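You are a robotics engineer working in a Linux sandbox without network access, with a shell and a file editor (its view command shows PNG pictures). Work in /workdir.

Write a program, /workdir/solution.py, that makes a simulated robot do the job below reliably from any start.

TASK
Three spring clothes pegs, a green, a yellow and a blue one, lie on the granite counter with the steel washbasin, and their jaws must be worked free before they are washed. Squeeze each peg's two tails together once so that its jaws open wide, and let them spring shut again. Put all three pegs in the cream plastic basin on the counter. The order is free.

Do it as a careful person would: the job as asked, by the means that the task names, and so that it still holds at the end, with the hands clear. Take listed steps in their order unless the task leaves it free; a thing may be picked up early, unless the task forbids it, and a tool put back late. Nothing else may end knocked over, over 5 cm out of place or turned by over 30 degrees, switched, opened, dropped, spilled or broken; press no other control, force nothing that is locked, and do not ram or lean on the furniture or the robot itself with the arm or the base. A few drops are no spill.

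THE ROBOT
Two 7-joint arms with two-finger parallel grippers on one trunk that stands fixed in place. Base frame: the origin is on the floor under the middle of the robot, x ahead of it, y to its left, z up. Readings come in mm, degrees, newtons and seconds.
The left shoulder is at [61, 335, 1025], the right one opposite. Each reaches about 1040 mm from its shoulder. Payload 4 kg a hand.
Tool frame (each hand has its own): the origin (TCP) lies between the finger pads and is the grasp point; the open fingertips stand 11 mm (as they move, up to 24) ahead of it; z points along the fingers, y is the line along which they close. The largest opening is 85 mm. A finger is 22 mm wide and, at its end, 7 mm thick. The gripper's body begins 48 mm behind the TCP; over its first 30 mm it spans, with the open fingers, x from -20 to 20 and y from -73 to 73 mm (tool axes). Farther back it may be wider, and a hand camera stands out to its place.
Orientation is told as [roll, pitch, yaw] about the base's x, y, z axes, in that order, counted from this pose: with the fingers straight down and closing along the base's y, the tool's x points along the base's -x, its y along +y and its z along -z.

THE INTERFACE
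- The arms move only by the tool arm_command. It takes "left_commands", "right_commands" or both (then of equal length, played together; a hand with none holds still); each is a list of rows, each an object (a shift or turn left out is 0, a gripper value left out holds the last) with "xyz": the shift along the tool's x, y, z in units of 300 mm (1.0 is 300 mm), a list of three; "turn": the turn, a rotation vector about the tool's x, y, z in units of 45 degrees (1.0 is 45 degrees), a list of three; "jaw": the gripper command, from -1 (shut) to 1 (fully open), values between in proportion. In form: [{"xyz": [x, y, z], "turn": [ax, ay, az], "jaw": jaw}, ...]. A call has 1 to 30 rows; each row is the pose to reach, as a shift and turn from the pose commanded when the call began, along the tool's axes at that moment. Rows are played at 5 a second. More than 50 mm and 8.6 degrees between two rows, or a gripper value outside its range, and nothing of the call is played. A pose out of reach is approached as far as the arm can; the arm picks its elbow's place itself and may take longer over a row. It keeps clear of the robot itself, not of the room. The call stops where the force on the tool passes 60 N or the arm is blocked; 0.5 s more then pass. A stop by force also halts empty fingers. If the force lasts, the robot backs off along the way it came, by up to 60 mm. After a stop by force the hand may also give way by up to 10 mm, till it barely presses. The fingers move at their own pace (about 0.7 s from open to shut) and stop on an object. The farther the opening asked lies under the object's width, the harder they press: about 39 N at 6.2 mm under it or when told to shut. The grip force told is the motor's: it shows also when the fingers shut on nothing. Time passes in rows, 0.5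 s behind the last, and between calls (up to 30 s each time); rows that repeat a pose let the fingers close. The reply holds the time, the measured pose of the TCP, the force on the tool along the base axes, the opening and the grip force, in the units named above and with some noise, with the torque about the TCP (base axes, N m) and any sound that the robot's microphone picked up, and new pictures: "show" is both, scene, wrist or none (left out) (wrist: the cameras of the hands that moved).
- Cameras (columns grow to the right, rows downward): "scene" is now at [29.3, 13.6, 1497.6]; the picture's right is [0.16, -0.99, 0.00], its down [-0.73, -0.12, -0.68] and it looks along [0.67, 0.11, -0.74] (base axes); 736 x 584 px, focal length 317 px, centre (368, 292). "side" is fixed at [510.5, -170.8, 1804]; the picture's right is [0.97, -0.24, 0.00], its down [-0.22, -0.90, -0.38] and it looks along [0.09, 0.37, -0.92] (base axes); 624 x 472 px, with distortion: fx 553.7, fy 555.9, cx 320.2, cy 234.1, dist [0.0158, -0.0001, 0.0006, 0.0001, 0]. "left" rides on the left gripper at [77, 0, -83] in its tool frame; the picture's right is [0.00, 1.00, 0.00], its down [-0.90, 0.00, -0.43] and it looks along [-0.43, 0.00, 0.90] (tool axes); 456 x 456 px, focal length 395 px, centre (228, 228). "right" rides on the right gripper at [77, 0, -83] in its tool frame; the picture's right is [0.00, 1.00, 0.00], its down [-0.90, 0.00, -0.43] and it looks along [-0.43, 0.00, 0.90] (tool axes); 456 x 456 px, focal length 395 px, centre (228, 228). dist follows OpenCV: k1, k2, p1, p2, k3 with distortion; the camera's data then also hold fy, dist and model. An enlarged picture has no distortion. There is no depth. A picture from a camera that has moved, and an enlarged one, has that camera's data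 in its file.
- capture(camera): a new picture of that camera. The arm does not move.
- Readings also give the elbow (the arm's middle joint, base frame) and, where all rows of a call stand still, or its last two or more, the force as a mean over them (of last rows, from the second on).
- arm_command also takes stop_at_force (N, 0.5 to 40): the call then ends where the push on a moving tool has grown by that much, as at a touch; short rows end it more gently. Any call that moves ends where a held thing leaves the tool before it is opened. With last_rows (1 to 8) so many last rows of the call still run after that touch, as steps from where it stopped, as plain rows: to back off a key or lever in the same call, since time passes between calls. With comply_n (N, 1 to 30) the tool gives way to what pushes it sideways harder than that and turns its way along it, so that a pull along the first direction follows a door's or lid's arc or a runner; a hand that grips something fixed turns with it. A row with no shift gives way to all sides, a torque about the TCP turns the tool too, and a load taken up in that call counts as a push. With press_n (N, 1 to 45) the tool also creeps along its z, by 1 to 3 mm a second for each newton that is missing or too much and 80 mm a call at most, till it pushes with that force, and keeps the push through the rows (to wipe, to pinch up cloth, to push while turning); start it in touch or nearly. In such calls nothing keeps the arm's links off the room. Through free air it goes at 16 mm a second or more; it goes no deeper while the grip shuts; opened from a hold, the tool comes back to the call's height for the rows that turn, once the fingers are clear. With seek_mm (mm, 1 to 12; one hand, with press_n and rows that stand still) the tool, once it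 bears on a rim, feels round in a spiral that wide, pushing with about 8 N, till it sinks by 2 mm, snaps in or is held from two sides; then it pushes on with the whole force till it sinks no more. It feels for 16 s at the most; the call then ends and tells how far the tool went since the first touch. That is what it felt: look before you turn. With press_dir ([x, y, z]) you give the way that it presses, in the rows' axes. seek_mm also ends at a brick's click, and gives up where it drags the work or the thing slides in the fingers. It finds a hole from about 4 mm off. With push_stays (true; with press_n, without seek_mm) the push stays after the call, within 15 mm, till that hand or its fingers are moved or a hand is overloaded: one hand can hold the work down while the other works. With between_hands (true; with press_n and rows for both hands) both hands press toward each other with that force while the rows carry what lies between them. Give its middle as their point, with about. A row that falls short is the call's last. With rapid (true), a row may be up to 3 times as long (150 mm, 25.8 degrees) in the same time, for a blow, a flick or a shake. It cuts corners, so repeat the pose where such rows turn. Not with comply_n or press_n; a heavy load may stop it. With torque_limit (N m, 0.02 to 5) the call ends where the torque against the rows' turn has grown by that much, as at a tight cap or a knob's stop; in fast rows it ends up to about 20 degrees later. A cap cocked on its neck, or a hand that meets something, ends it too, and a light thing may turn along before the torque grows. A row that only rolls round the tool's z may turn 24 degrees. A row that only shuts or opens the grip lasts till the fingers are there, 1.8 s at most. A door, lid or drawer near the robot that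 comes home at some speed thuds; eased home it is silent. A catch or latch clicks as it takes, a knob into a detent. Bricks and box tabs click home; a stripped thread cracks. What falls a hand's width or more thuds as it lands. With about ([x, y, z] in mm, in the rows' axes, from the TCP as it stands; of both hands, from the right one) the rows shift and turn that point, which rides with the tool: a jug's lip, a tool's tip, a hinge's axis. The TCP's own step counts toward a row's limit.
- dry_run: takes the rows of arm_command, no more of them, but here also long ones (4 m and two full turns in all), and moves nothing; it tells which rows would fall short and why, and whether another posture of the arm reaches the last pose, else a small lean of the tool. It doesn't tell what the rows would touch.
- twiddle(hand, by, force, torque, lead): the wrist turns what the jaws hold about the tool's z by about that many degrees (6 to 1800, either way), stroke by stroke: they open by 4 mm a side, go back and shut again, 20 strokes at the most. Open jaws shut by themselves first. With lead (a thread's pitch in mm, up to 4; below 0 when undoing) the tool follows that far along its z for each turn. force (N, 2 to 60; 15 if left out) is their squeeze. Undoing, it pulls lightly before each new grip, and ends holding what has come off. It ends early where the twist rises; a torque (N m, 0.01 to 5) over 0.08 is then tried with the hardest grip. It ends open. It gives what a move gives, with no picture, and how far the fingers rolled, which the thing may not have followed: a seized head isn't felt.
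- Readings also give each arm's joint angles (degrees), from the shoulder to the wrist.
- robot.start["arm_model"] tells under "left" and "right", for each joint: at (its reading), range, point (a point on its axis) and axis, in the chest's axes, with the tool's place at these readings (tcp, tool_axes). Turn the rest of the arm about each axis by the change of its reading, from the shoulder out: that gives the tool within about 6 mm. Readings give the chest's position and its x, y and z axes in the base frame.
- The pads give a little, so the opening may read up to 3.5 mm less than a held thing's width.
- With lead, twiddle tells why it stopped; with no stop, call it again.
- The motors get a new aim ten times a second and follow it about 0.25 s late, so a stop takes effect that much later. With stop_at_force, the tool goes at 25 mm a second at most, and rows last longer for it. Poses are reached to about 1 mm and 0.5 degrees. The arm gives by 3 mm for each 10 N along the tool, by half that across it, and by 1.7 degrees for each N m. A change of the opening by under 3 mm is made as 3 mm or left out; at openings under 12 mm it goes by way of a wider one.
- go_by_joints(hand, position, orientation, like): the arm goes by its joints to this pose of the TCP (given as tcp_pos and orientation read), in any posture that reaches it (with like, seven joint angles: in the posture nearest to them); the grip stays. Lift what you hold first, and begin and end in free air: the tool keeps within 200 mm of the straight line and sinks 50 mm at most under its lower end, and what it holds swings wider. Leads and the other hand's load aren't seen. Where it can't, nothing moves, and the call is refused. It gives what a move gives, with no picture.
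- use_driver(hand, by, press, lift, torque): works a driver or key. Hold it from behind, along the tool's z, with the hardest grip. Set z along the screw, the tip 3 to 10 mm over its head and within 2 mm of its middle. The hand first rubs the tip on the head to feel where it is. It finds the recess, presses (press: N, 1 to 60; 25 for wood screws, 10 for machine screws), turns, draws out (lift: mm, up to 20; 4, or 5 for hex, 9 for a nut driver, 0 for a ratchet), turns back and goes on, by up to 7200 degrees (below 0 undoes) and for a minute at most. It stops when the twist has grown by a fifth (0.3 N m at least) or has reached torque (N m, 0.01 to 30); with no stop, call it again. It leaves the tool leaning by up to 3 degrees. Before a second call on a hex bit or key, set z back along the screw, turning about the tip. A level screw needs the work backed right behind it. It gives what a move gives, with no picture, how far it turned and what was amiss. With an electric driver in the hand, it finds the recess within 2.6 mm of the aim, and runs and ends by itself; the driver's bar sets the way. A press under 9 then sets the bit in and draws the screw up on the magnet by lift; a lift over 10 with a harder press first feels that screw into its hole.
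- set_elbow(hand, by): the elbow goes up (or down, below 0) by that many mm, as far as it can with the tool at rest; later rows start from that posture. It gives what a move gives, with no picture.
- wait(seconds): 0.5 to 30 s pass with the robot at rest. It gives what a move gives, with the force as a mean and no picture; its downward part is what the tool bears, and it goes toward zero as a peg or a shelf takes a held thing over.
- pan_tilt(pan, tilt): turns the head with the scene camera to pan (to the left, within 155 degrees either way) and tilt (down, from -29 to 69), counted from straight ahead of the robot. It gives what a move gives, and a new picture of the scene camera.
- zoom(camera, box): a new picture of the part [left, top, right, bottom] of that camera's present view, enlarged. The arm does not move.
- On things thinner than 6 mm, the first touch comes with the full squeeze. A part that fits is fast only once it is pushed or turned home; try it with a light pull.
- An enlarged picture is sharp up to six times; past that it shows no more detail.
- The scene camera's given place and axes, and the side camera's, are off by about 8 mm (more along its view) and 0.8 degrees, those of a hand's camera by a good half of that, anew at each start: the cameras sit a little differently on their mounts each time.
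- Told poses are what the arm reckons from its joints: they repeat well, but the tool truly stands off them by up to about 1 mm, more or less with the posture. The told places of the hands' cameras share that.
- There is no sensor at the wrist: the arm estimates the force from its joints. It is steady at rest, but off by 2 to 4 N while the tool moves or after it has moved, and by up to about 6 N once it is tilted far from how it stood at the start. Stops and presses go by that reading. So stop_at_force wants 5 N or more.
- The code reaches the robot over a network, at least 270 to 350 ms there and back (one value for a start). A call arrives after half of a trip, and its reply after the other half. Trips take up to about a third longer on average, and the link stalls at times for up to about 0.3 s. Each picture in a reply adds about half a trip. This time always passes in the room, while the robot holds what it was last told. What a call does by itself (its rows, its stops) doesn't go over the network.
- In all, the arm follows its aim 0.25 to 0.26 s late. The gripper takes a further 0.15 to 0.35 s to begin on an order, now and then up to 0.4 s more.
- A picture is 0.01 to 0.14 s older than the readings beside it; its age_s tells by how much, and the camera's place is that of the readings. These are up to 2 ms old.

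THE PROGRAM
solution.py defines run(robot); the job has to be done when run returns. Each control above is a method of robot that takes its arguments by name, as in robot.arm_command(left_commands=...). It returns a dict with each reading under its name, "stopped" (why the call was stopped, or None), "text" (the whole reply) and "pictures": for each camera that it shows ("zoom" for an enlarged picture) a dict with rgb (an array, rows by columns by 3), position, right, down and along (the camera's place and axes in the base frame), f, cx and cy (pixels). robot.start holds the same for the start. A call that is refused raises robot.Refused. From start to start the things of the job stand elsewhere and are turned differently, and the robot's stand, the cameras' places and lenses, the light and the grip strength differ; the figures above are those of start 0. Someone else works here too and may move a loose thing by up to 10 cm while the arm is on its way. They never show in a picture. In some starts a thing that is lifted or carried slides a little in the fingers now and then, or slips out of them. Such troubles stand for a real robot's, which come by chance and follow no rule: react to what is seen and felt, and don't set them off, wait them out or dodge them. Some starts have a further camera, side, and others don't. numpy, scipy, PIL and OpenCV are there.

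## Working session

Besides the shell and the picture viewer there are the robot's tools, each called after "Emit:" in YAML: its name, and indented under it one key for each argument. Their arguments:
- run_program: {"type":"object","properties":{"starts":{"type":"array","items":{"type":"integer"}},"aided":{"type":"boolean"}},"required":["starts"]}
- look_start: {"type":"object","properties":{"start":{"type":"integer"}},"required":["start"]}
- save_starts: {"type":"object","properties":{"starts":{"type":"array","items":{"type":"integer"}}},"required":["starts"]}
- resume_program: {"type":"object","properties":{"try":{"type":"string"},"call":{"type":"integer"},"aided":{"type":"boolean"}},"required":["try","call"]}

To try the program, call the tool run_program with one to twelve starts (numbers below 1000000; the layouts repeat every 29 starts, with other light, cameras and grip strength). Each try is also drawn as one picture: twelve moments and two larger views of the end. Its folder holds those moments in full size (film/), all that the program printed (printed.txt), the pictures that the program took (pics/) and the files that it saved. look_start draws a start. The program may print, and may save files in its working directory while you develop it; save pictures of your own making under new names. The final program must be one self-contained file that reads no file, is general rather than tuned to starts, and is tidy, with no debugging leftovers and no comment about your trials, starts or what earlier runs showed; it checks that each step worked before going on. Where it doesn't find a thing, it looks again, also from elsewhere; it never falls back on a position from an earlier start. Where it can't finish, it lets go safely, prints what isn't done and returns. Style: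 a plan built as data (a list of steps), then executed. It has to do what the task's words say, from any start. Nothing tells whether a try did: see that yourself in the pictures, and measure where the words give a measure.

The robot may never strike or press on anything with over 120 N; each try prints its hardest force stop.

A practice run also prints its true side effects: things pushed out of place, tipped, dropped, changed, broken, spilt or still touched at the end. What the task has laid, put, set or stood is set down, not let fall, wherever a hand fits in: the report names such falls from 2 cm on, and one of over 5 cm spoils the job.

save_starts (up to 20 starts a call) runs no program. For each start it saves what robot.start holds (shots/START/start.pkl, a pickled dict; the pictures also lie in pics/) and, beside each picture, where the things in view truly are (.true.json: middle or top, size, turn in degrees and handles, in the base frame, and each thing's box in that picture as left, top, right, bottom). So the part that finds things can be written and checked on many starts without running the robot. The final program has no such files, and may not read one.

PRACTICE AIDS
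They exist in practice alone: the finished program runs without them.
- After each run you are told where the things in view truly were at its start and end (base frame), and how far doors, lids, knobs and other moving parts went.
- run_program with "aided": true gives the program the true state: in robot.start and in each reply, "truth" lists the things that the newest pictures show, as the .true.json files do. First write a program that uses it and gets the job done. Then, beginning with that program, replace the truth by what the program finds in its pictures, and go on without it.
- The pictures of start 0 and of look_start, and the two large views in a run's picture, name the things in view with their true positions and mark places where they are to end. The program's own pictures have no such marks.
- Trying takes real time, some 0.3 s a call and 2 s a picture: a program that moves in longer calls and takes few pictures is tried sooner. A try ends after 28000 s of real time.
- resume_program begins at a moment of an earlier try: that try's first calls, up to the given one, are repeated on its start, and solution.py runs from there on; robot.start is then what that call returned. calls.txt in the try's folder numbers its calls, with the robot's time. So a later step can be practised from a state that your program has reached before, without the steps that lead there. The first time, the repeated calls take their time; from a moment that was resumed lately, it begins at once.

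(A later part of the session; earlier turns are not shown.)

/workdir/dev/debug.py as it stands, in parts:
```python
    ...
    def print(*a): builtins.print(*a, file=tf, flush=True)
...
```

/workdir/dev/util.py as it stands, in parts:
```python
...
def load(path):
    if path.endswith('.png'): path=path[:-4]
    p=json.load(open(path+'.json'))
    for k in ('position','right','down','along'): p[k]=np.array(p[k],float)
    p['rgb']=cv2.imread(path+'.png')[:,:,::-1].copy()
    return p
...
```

```bash
cd /workdir; awk '/> make_room/{p=1;print;next} /> squeeze|> let_go|> put_in/{p=0} p' runs/017_start31/trace.txt | cut -c1-120; grep '^# level' runs/017_start19/trace.txt | sed -e 's/\[(.*//' | cut -c1-190; grep -c . runs/017_start31/trace.txt; python - <<'EOF'
import pickle
L=pickle.load(open('/workdir/runs/017_start31/log.pkl','rb')); print([(i,l[0][0][:4]) for i,l in enumerate(L) if l[0][1:]==('yellow',)])
EOF
```

```text
> make_room yellow
   .191.3 [ 732.3   76.9 1094.8] (y160 p21 r0) w23.4 F [ 1.2 -1.   0.4] el_y 276 
   .194.1 [ 613.   113.9 1096.2] (y160 p0 r0) w23.4 F [ 2.7 -0.6  0.6] el_y 231 
   .196.3 [613.  113.6 966.3] (y160 p0 r0) w23.4 F [1.4 1.3 0.4] el_y 231 
   look 20
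   peg [614.1 112.1 860.2] 291.0 m0.86
   .198.7 [613.  113.6 966.6] (y160 p0 r0) w0.0 F [1.3 1.3 0.3] el_y 231 
   .204.9 [614.1 111.9 896.7] (y160 p0 r0) w0.0 F [1.2 2.5 2.7] el_y 225 
   .206.7 [614.7 111.8 894.2] (y160 p0 r0) w0.0 F [ 1.8 -0.5  5.2] el_y 225 stopped in row 5 (left hand): the force on t
   .210.5 [593.9  45.8 894.2] (y160 p0 r0) w0.0 F [4.  6.1 9.2] el_y 190 
   .212.5 [592.   44.3 961.1] (y160 p0 r0) w0.0 F [ 0.9 -0.9  1. ] el_y 196 
   .214.5 [592.   44.3 961. ] (y160 p0 r0) w22.8 F [ 0.9 -0.9  1. ] el_y 196 
   look 21
   peg [592.5  46.6 860.2] 288.5 m0.86
# level 860.9 [814.2  61.2 860.9] {'green': '[521.  338.  860.9] 7.6 m0.88', 'yellow': '[606.2  95.1 860.9] 165.0 m0.73', 'blue': '[526.8  11.4 860.9] 322.0 m0.89'} set() 
# level 860.9 [814.6  62.1 860.9] {'green': '[521.5 338.3 860.9] 7.7 m0.87', 'yellow': '[572.5  48.4 860.9] 100.0 m0.76', 'blue': '[527.   11.5 860.9] 322.0 m0.89'} set() 
# level 860.9 [814.2  61.4 860.9] {} {'yellow', 'green', 'blue'} []
145
[(20, 'make'), (21, 'make'), (22, 'sque'), (23, 'sque'), (24, 'sque'), (25, 'put_'), (26, 'put_'), (27, 'put_'), (28, 'put_')]
```

```bash
cd /workdir && ls && wc -l src/*.py && cat src/10_base.py src/20_camera.py
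```

```text
dev
pics
runs
shots
solution.py
src
start0
v
  184 src/10_base.py
  117 src/20_camera.py
  155 src/30_things.py
  132 src/40_counter.py
  169 src/50_plan.py
  333 src/60_job.py
 1090 total
"""Squeeze each of three clothes pegs open once, then lay it in the cream basin.

The left arm does the job and sees with its own camera, which it first calibrates on the
speckled counter. Lengths are in mm, angles in degrees, places in the robot's base frame.
"""
import collections
import contextlib
import itertools
import math
from typing import NamedTuple

import cv2
import numpy as np
from scipy import ndimage, optimize
from scipy.spatial import KDTree
from scipy.spatial.transform import Rotation

UP = np.array([0.0, 0.0, 1.0])


class Trouble(Exception):
    """A step did not work."""


class Cramped(Trouble):
    """The hand cannot get at a peg where it lies."""


def heading(angle):
    return np.array([math.cos(math.radians(angle)), math.sin(math.radians(angle)), 0.0])


def bearing(vector):
    return math.degrees(math.atan2(vector[1], vector[0]))


def level_distance(one, two):
    return np.linalg.norm((one - two)[..., :2], axis=-1)


def angle_about(axis, start, end):
    return math.degrees(math.atan2(np.cross(start, end) @ axis, start @ end))


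# ---------------------------------------------------------------- the arm and its hand

UPPER_ARM, FOREARM, WRIST = 420.8, 314.3, 309.5
REACH = 729.0                                   # shoulder to wrist, with the elbow nearly straight
WRIST_LIMITS = np.array([150.0, 108.0, 160.0])  # the last three joints, short of their ends
MOST_ROWS = 30
FULL_OPENING = 85.0
FINGERTIP = 24.0                                # how far nearly shut fingertips stand ahead of the TCP
HALF_FINGER = 11.0
CAMERA = np.array([77.0, 0.0, -83.0])
FINGERS_DOWN = np.diag([-1.0, 1.0, -1.0])


def tool_axes(yaw, pitch=0.0, roll=0.0):
    """The tool's axes as columns. The camera stands opposite to yaw, and pitch raises it."""
    return Rotation.from_euler('xyz', [roll, pitch, yaw], degrees=True).as_matrix() @ FINGERS_DOWN


class Pose(NamedTuple):
    tcp: np.ndarray
    axes: np.ndarray

    @property
    def wrist(self):
        return self.backed(WRIST).tcp

    def shifted(self, by):
        return Pose(self.tcp + by, self.axes)

    def backed(self, by):
        return self.shifted(-by * self.axes[:, 2])

    def at_height(self, z):
        return self.shifted((z - self.tcp[2]) * UP)

    def turn_to(self, other):
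        return Rotation.from_matrix(self.axes.T @ other.axes).as_rotvec(degrees=True)

    def toward(self, other, part):
        turn = Rotation.from_rotvec(part * self.turn_to(other), degrees=True).as_matrix()
        return Pose(self.tcp + part * (other.tcp - self.tcp), self.axes @ turn)

    def to_tool(self, points):
        return (points - self.tcp) @ self.axes

    def to_base(self, points):
        return self.tcp + points @ self.axes.T


def looking_from(place, yaw, pitch):
    axes = tool_axes(yaw, pitch)
    return Pose(np.asarray(place, float) - axes @ CAMERA, axes)


def hand_blocks(opening):
    """One half of the hand as blocks in tool axes: x from, x to, y from, y to, z of the front."""
    gap = opening / 2
    return np.array([
        (-HALF_FINGER, HALF_FINGER, gap, gap + 7.5, FINGERTIP),     # pad
        (-HALF_FINGER, HALF_FINGER, gap, gap + 13.5, 18),           # finger
        (-14, 14, gap, gap + 35, -17), (-20, 20, gap + 2, gap + 43, -35),   # links
        (-20, 20, -1, 68, -52),                                     # knuckle
        (-38, 38, -1, 38, -102),                                    # body
        (-59, 0, -1, 19, -83),                                      # plug
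        (0, 97, -1, 20, -84), (0, 76, -1, 47, -140)], float)        # camera, wrist housing


def clearance(pose, opening, points):
    """How near the hand comes to the points when it goes to the pose along its fingers."""
    if not len(points):
        return math.inf
    x, y, z = pose.to_tool(points).T[:, :, None]
    x_from, x_to, y_from, y_to, front = hand_blocks(opening).T
    outside = np.stack([np.maximum(x_from - x, x - x_to), np.maximum(y_from - abs(y), abs(y) - y_to), z - front])
    return (np.linalg.norm(np.maximum(outside, 0), axis=0) + np.minimum(outside.max(axis=0), 0)).min()


class Arm:
    def __init__(self, robot, side):
        self.robot, self.side = robot, side
        self.shoulder = np.add(robot.start['chest position'], robot.start['arm_model'][side]['point'][1])
        self._read(robot.start)

    def _read(self, reply):
        roll, pitch, yaw = reply[self.side + '_orientation']
        self.pose = Pose(np.array(reply[self.side + '_tcp_pos'], float), tool_axes(yaw, pitch, roll))
        self.opening = reply[self.side + '_gripper_width']
        return reply['stopped']

    def _play(self, rows, **options):
        return self._read(self.robot.arm_command(**{self.side + '_commands': rows}, **options))

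    def spare_reach(self, pose):
        return REACH - np.linalg.norm(pose.wrist - self.shoulder)

    def posture(self, pose):
        """The left arm's joint angles at this pose, with the elbow straight over the arm."""
        line = pose.wrist - self.shoulder
        length, side = min(np.linalg.norm(line), REACH), heading(bearing(line) + 90)
        rise = math.acos((UPPER_ARM ** 2 + length ** 2 - FOREARM ** 2) / (2 * UPPER_ARM * length))
        upper = Rotation.from_rotvec(-rise * side).apply(line / np.linalg.norm(line))
        fore = line - UPPER_ARM * upper
        fore /= np.linalg.norm(fore)
        fingers = pose.axes[:, 2]
        hinge = np.cross(fore, fingers)
        hinge /= np.linalg.norm(hinge)
        return [-bearing(line), angle_about(side, UP, upper), 0.0, angle_about(side, upper, fore),
                angle_about(fore, side, hinge), angle_about(hinge, fore, fingers),
                angle_about(fingers, hinge, -pose.axes[:, 1])]

    def reaches(self, pose):
        return self.spare_reach(pose) >= 0 and (np.abs(self.posture(pose)[4:]) <= WRIST_LIMITS).all()

    def drawn_in(self, pose, spare):
        """The pose, brought level toward the shoulder till it leaves so much reach to spare."""
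        while self.spare_reach(pose) < spare:
            pose = pose.shifted(5 * heading(bearing(self.shoulder - pose.wrist)))
        return pose

    def swing(self, goal):
        """A free move by the joints, which also puts the elbow back over the arm."""
        roll, pitch, yaw = Rotation.from_matrix(goal.axes @ FINGERS_DOWN).as_euler('xyz', degrees=True)
        return self._read(self.robot.go_by_joints(
            hand=self.side, position=list(goal.tcp), orientation=[roll, pitch, yaw], like=self.posture(goal)))

    def move(self, *route, step=35.0, **options):
        """Straight moves through the poses, in rows of about `step` mm. Gives the reason of a stop."""
        poses = []
        for start, end in itertools.pairwise([self.pose, *route]):
            count = max(np.linalg.norm(end.tcp - start.tcp) / step, np.linalg.norm(start.turn_to(end)) / 7.5, 1)
            count = min(math.ceil(count), MOST_ROWS // len(route) - 3)
            poses += [start.toward(end, part / count) for part in (0.4, *range(1, count), count - 0.4, count)]
        return self._play([{'xyz': list(self.pose.to_tool(pose.tcp) / 300), 'turn': list(self.pose.turn_to(pose) / 45)}
                           for pose in [*poses, route[-1]]], **options)

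    def set_opening(self, opening):
        """Drive the fingers to an opening, or against what they hold."""
        for _ in range(4):
            if not self._play([{'jaw': 2 * opening / FULL_OPENING - 1}] * 4):
                break


# ---------------------------------------------------------------- the hand camera

class View:
    """A picture of the hand camera, with the error of the camera's mount taken out."""

    def __init__(self, picture, pose, opening, mount):
        self.rgb, self.pose, self.opening = picture['rgb'], pose, opening
        self.focal, self.middle = picture['f'], np.array([picture['cx'], picture['cy']]) - 0.5
        self.told_place = np.array(picture['position'])
        self.told_axes = np.stack([picture['right'], picture['down'], picture['along']], axis=1)
        self.correct(mount)
        smooth = cv2.GaussianBlur(self.rgb.astype(np.float32) / 255, (0, 0), 0.7)
        self.hue, self.saturation, self.value = cv2.split(cv2.cvtColor(smooth, cv2.COLOR_RGB2HSV))

    def correct(self, mount):
        self.place = self.told_place + self.told_axes @ mount[:3]
        self.axes = self.told_axes @ Rotation.from_rotvec(mount[3:6], degrees=True).as_matrix()

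    def pixels(self, points):
        local = (points - self.place) @ self.axes
        return self.middle + self.focal * local[..., :2] / np.maximum(local[..., 2:], 1.0)

    def rays(self, pixels):
        flat = (np.asarray(pixels, float) - self.middle) / self.focal
        return np.concatenate([flat, np.ones_like(flat[..., :1])], axis=-1) @ self.axes.T

    def on_level(self, pixels, z):
        rays = self.rays(pixels)
        return self.place + rays * (z - self.place[2]) / np.minimum(rays[..., 2:], -0.05)

    def sample(self, image, grid):
        """What an image of this view holds at a grid of points; 0 outside of it."""
        at = self.pixels(grid).astype(np.float32)
        return cv2.remap(image.astype(np.float32), at[..., 0], at[..., 1], cv2.INTER_LINEAR)

    def unhidden(self):
        """The pixels that the hand's own fingers leave free."""
        free = np.ones(self.hue.shape, np.uint8)
        for (x_from, x_to, y_from, y_to, front), side in itertools.product(hand_blocks(self.opening)[:5], (1, -1)):
            corners = np.array(list(itertools.product((x_from, x_to), (y_from * side, y_to * side), (front, -60))))
            outline = cv2.convexHull(self.pixels(self.pose.to_base(corners)).astype(np.int32))
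            cv2.fillConvexPoly(free, outline, 0)
        return ndimage.binary_erosion(free, iterations=3)

    def coloured(self, hues, saturations, least_value):
        return ((self.hue > hues[0]) & (self.hue < hues[1]) & (self.value > least_value)
                & (self.saturation > saturations[0]) & (self.saturation < saturations[1]))


def level_grid(middle, half_size, cell):
    """A level square of points around a place: rows run along y, columns along x."""
    steps = np.arange(-half_size, half_size + cell / 2, cell)
    return middle + np.stack([*np.meshgrid(steps, steps), np.zeros((len(steps), len(steps)))], axis=-1)


def disc(diameter):
    size = 2 * int(diameter / 2) + 1
    return cv2.getStructuringElement(cv2.MORPH_ELLIPSE, (size, size))


def opened(mask, diameter):
    return cv2.morphologyEx(np.uint8(mask), cv2.MORPH_OPEN, disc(diameter)) > 0


def grown(mask, diameter):
    return cv2.dilate(np.uint8(mask), disc(diameter)) > 0


def match_speckles(views):
    """For each two views, the pixels of the features that both show."""
    sift = cv2.SIFT_create(1200, enable_precise_upscale=True)
    features = []
    for view in views:
        grey = cv2.cvtColor(view.rgb, cv2.COLOR_RGB2GRAY)
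        points, marks = sift.detectAndCompute(grey, view.unhidden().astype(np.uint8))
        if len(points) > 10:
            features.append((view, np.array([point.pt for point in points]), marks))
    pairs = []
    for (one, pixels_one, marks_one), (two, pixels_two, marks_two) in itertools.combinations(features, 2):
        found = cv2.BFMatcher().knnMatch(marks_one, marks_two, k=2)
        good = [(best.queryIdx, best.trainIdx) for best, other in found if best.distance < 0.7 * other.distance]
        if len(good) >= 10:
            first, second = np.array(good).T
            pairs.append((one, two, pixels_one[first], pixels_two[second]))
    return pairs


def calibrate(views):
    """The error of the camera's mount and the counter's height, at which all views agree."""
    pairs = match_speckles(views)
    if not pairs:
        raise Trouble('the hand camera finds no speckled counter')

    def misses(z):
        return np.concatenate([(one.on_level(pixels_one, z) - two.on_level(pixels_two, z))[:, :2]
                               for one, two, pixels_one, pixels_two in pairs])

    def agreeing(z, limit):
        return np.linalg.norm(misses(z), axis=1) < limit

    def errors(guess, kept):
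        for view in views:
            view.correct(guess[:6])
        return np.concatenate([misses(guess[6])[kept].ravel(), guess[:6] * [0.2, 0.2, 0.2, 2, 2, 2]])

    lowest = min(view.place[2] for view in views)
    level = max(lowest - np.arange(100, 700, 5), key=lambda z: agreeing(z, 6.0).sum())
    guess = np.array([0, 0, 0, 0, 0, 0, level], float)
    for limit in (30.0, 4.0, 1.5):
        kept = agreeing(guess[6], limit)
        guess = optimize.least_squares(errors, guess, args=(kept,), loss='soft_l1', f_scale=0.5).x
        errors(guess, kept)
    if kept.sum() < 150:
        raise Trouble('the views of the counter do not agree')
    return guess[:6], guess[6]
```

```bash
cd /workdir && cat src/30_things.py src/40_counter.py
```

```text
# ---------------------------------------------------------------- the pegs

PEG_COLOURS = {                 # hues, saturations, least brightness
    'green': ((72, 150), (0.30, 0.85), 0.2),
    'yellow': ((36, 66), (0.57, 1.01), 0.22),
    'blue': ((203, 245), (0.33, 0.90), 0.2)}
PEG_HEIGHT, HEIGHT_ON_BACK = 10.0, 13.0
TAILS, JAWS = -40.0, 32.0       # the ends, counted along the peg from its spring
PEG_HALF = np.array([(TAILS, 6.1), (TAILS, 9.0), (0, 7.1), (JAWS, 4.1), (JAWS, 0.8), (0, 1.3)])
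HALF_OF_BACK = np.array([(-36, 0), (-36, 5), (36, 5), (36, 0)], float)
FULL_GAPE = 17.0


class Peg(NamedTuple):
    spring: np.ndarray          # the point under the spring, on what the peg lies on
    angle: float                # the bearing from the tails to the jaws
    on_back: bool = False       # then it looks like a plain bar, whose middle stands for the spring
    gape: float = 0.0           # how far the jaws are open
    match: float = 0.0          # how well the outline fits the picture, 0 to 1

    @property
    def height(self):
        return HEIGHT_ON_BACK if self.on_back else PEG_HEIGHT

    def point(self, along):
        return self.spring + along * heading(self.angle)

    def halves(self):
        outline = HALF_OF_BACK if self.on_back else PEG_HALF
        for side in (1, -1):
            angle = self.angle + side * self.gape / 2
            yield self.spring + outline @ np.stack([heading(angle), side * heading(angle + 90)])

    def points(self):
        """Points along the upper and lower edges, for keeping things clear of the peg."""
        edges = np.concatenate([np.linspace(half, np.roll(half, 1, axis=0), 12) for half in self.halves()], axis=1)
        return np.concatenate([edges, edges + self.height * UP]).reshape(-1, 3)


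def fit_peg(view, colour, guess, free_gape=False, least_seen=0.5):
    """Shift and turn the outline of a peg till it best covers that colour in the view."""
    cell, half_size = 0.5, 56.0
    grid = level_grid(guess.spring + guess.height * UP, half_size, cell)
    seen = view.sample(view.unhidden(), grid)
    shown = view.sample(view.coloured(*PEG_COLOURS[colour]), grid) * seen
    foot_scale = 1 - guess.height / (view.place[2] - guess.spring[2])

    def draw(outlines):
        canvas = np.zeros(seen.shape, np.uint8)
        for outline in outlines:
            corners = np.round((outline[:, :2] - grid[0, 0, :2]) / cell * 16).astype(np.int32)
            cv2.fillConvexPoly(canvas, cv2.convexHull(corners), 255, cv2.LINE_AA, 4)
        return canvas.astype(np.float32) / 255

    def peg_at(change):
        gape = guess.gape + change[3] if free_gape else guess.gape
        return Peg(guess.spring + [change[0], change[1], 0], guess.angle + change[2], guess.on_back, gape)

    def mismatch(change):
        tops = list(peg_at(change).halves())
        top = draw(tops)
        whole = draw([np.concatenate([half, view.place + (half - view.place) * foot_scale]) for half in tops])
        expected = max((top * seen).sum(), least_seen * top.sum())
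        return -(top * shown).sum() / (expected + (shown * (1 - whole)).sum())

    change = np.zeros(4 if free_gape else 3)
    for size in (3.0, 1.0):
        simplex = change + np.vstack([np.zeros(len(change)), size * np.eye(len(change))])
        best = optimize.minimize(mismatch, change, method='Nelder-Mead',
                                 options={'initial_simplex': simplex, 'xatol': 0.1, 'fatol': 0.002})
        change = best.x
    return peg_at(change)._replace(match=-best.fun)


def colour_blobs(view, shades, z):
    """The patches of these shades that could be a peg, each as points at the height z."""
    shown = cv2.morphologyEx(np.uint8(view.coloured(*shades) & view.unhidden()), cv2.MORPH_OPEN, np.ones((2, 2))) > 0
    scale = view.focal / (view.place[2] - z)
    labels, count = ndimage.label(grown(shown, 6 * scale))
    for label in range(1, count + 1):
        rows, columns = np.nonzero((labels == label) & shown)
        if 120 < len(rows) / scale ** 2 < 2500:
            yield view.on_level(np.stack([columns, rows], axis=1), z)


def long_axis(points):
    """The two ends of a long patch of points."""
    middle = points.mean(axis=0)
    direction = np.linalg.svd(points - middle, full_matrices=False)[2][0]
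    return middle + np.percentile((points - middle) @ direction, [0.5, 99.5])[:, None] * direction


def find_peg(view, colour, level):
    """The best fit of a peg that lies at that level, or None."""
    guesses = []
    for blob in colour_blobs(view, PEG_COLOURS[colour], level + PEG_HEIGHT):
        ends = long_axis(blob) - PEG_HEIGHT * UP
        if 35 < level_distance(*ends) < 110:
            middle, angle = ends.mean(axis=0), bearing(ends[1] - ends[0])
            guesses += [Peg(middle - (TAILS + JAWS) / 2 * heading(way), way) for way in (angle, angle + 180)]
            guesses.append(Peg(middle, angle, on_back=True))
    fits = [fit_peg(view, colour, guess, least_seen=1.0) for guess in guesses]
    return max(fits, key=lambda peg: peg.match, default=None)


# ---------------------------------------------------------------- the cream basin

CREAM = ((27, 85), (0.05, 0.66), 0.35)
COLOURS_IN_BASIN = PEG_COLOURS | {'yellow': ((36, 66), (0.63, 1.01), 0.4)}     # shadows on cream are dull yellow
RIM_RADIUS, RIM_HEIGHT = 113.0, 102.0       # the rim's outer edge
BASIN_FLOOR = 5.0
BASIN_WALL = np.array([(68, 8), (74, 16), (84, 50), (99, 98), (103, 107), (113, 104)], float)  # radius, height


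def find_basin(view, level):
    """The middle of the basin's foot, and the share of its rim that shows there as a bright edge."""
    grid = level_grid(view.on_level(view.middle, level + RIM_HEIGHT), 300, 1.0)
    seen = view.sample(ndimage.binary_erosion(view.unhidden(), iterations=4), grid) > 0.99
    brightness = cv2.GaussianBlur(np.log(view.sample(view.rgb[..., 1], grid) + 20), (0, 0), 1.2)
    slopes = np.array(np.gradient(brightness)[::-1])
    slopes *= seen / (np.hypot(*slopes) + 0.02)
    offsets = level_grid(np.zeros(3), round(RIM_RADIUS) + 4, 1.0).transpose(2, 0, 1)[:2]
    ring = np.exp(-(np.hypot(*offsets) - RIM_RADIUS) ** 2)
    inward = -offsets / RIM_RADIUS * ring / ring.sum()
    shares = sum(cv2.filter2D(slope, -1, way, borderType=cv2.BORDER_CONSTANT) for slope, way in zip(slopes, inward))
    best = np.unravel_index(shares.argmax(), shares.shape)
    inside = seen & (level_distance(grid, grid[best]) < RIM_RADIUS)
    is_cream = inside.any() and view.sample(view.coloured(*CREAM), grid)[inside].mean() > 0.5
    return grid[best] - RIM_HEIGHT * UP, shares[best] * is_cream


def basin_points(middle):
    profile = np.concatenate([np.linspace(low, high, 1 + int(np.linalg.norm(high - low) / 9))
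                              for low, high in itertools.pairwise(BASIN_WALL)])
    ring = np.array([heading(angle) for angle in range(0, 360, 5)])
    return np.concatenate([middle + radius * ring + height * UP for radius, height in profile])


def sight_radius(view, points, basin):
    """How far from the basin's middle the lines of sight to the points pass the height of its rim."""
    rise = np.minimum((basin[2] + RIM_HEIGHT - points[..., 2:]) / (view.place[2] - points[..., 2:]), 1)
    return level_distance(points + rise * (view.place - points), basin)


def behind_rim(view, peg, basin):
    return np.mean(sight_radius(view, peg.points(), basin) < RIM_RADIUS + 2) > 0.15


def lies_in_basin(view, colour, basin):
    """Whether the view shows a peg of that colour on the basin's floor."""
    blobs = colour_blobs(view, COLOURS_IN_BASIN[colour], basin[2] + BASIN_FLOOR + PEG_HEIGHT)
    return any(level_distance(middle, basin) < BASIN_WALL[1, 0] and sight_radius(view, middle, basin) < BASIN_WALL[3, 0]
               for middle in (blob.mean(axis=0) for blob in blobs))


# ---------------------------------------------------------------- the counter and its clutter

def largest_patch(mask):
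    labels, _ = ndimage.label(mask)
    return labels == 1 + np.argmax(np.bincount(labels.ravel(), minlength=2)[1:])


def convex(mask):
    filled = np.zeros(mask.shape, np.uint8)
    if mask.any():
        cv2.fillConvexPoly(filled, cv2.convexHull(cv2.findNonZero(np.uint8(mask))), 1)
    return filled > 0


class Counter:
    """Where the granite is, and how high the things that stand on it can be."""
    CELL = 2.0

    def __init__(self, views, level, basin):
        self.views, self.level = views, level
        self.grid = level_grid(np.mean([view.place for view in views], axis=0) * (1, 1, 0) + level * UP, 400, self.CELL)
        speckled = self._agreeing_speckles()
        granite = [self._granite(view, speckled) for view in views]
        dark = [opened(view.value < 0.25, 15) & view.unhidden() for view in views]
        clear = [bare | hollow | self._pegs(view) for view, bare, hollow in zip(views, granite, dark)]
        self.granite = largest_patch(opened(self._in_any_view(granite), 5))
        outline = convex(self.granite)
        self.sink = self._round_sink(largest_patch(opened(self._in_any_view(dark) & outline & ~self.granite, 15)))
        top = outline & ~self.sink
        self.margins = self.CELL * (ndimage.distance_transform_edt(top) - ndimage.distance_transform_edt(~top))
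        up_to_wall = convex(outline | ndimage.shift(outline, (50, 0), order=0)) & ~self.sink
        standing = ndimage.binary_erosion(up_to_wall, iterations=4) & (level_distance(self.grid, basin) > RIM_RADIUS)
        standing = opened(standing & ~self._in_any_view(clear), 7)
        layers = []
        for height in range(8, 200, 8):
            edge = standing & ~ndimage.binary_erosion(standing)
            standing = opened(standing & ~self._in_any_view(clear, height + 4), 11)
            layers.append(self.grid[edge][::3] + height * UP)
        self.clutter = np.concatenate(layers)
        self.sink_wall = self.grid[self.sink & ~ndimage.binary_erosion(self.sink)][::3] - 10 * UP

    def margin(self, points):
        """How far the points lie from the counter's edges and the sink; below 0 if off the counter."""
        return self._look_up(self.margins, points)

    def bears(self, point):
        """Whether a thing can lie at that point: on the counter, or down in the sink."""
        return self.margin(point) > -15 if point[2] > self.level - 5 else self._look_up(self.sink, point)

    def spots(self):
        """Places all over the bare granite."""
        return self.grid[::6, ::6][self.granite[::6, ::6]]

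    def _look_up(self, image, points):
        cells = np.round((points - self.grid[0, 0]) / self.CELL).clip(0, len(image) - 1).astype(int)
        return image[cells[..., 1], cells[..., 0]]

    def _in_any_view(self, masks, height=0.0):
        return np.any([view.sample(mask, self.grid + height * UP) > 0.5 for view, mask in zip(self.views, masks)], axis=0)

    def _round_sink(self, dark):
        """The whole sink: the circle through the granite's edge along the dark patch."""
        edge = self.grid[grown(dark, 5) & self.granite, :2]
        if len(edge) < 50:
            return dark
        guess = [*self.grid[dark, :2].mean(axis=0), np.ptp(edge, axis=0).max() / 2]
        circle = optimize.least_squares(lambda c: level_distance(edge, c[:2]) - c[2], guess, loss='soft_l1').x
        return level_distance(self.grid[..., :2], circle[:2]) < circle[2]

    def _agreeing_speckles(self):
        """The places where two views show the same pattern at the counter's level."""
        def mean(image):
            return cv2.blur(image, (9, 9))

        patterns = []
        for view in self.views:
            grey = np.log(view.sample(view.value, self.grid) + 0.1)
            fine = (grey - cv2.GaussianBlur(grey, (0, 0), 2.5)) * (view.sample(view.unhidden(), self.grid) > 0.99)
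            patterns.append(np.clip(fine, -0.1, 0.1))
        agreeing = np.any([mean(one * two) > 0.003 for one, two in itertools.combinations(patterns, 2)], axis=0)
        return largest_patch(opened(agreeing, 5))

    def _granite(self, view, speckled):
        """The pixels that show granite: near agreeing speckles, and of their mean colour."""
        size = 17 * view.focal / (view.place[2] - self.level)
        even = cv2.medianBlur(view.rgb, len(disc(size)))
        hue, saturation, value = cv2.split(cv2.cvtColor(even.astype(np.float32) / 255, cv2.COLOR_RGB2HSV))
        pixels = np.stack(np.meshgrid(*map(np.arange, hue.shape[::-1])), axis=-1)
        cells = ((view.on_level(pixels, self.level) - self.grid[0, 0]) / self.CELL).astype(np.float32)
        near = cv2.remap(np.uint8(grown(speckled, 9)), cells[..., 0], cells[..., 1], cv2.INTER_NEAREST) > 0
        near &= view.unhidden()
        if not near.any():
            return near
        return near & (abs(hue - np.median(hue[near])) < 7.5) & (saturation > 0.62 * np.median(saturation[near]))

    @staticmethod
    def _pegs(view):
        """The pixels on and around thin things of the pegs' colours."""
        coloured = np.any([view.coloured(*colour) for colour in PEG_COLOURS.values()], axis=0)
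        return grown(coloured, 15) & ~grown(opened(coloured, 19), 23) & view.unhidden()


def agreed_peg(views, colour, counter, level):
    """The peg of that colour on which two views agree at that level, or None."""
    fits = [peg for view in views if (peg := find_peg(view, colour, level)) and peg.match > 0.6 and counter.bears(peg.spring)]
    agreed = [one for one, two in itertools.permutations(fits, 2) if level_distance(one.spring, two.spring) < 6]
    return max(agreed, key=lambda peg: peg.match, default=None)


def depth_in_sink(views, colour, counter):
    """How deep in the sink the lines of sight to that colour meet, or None."""
    top = counter.level + PEG_HEIGHT
    depths = np.arange(20.0, 200.0)
    lines = [view.place + (blob.mean(axis=0) - view.place) * (1 + depths[:, None] / (view.place[2] - top))
             for view in views for blob in colour_blobs(view, PEG_COLOURS[colour], top)]
    meetings = []
    for one, two in itertools.combinations(lines, 2):
        gaps = level_distance(one, two)
        nearest = gaps.argmin()
        if gaps[nearest] < 4 and gaps[0] > 15 and counter.bears(one[nearest]):
            meetings.append(depths[nearest])
    return np.median(meetings) if meetings else None


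def locate_peg(views, colour, counter):
    """The peg of that colour on the counter or else in the sink, or None."""
    peg = agreed_peg(views, colour, counter, counter.level)
    if peg is None and (depth := depth_in_sink(views, colour, counter)):
        peg = agreed_peg(views, colour, counter, counter.level - depth)
    return peg
```

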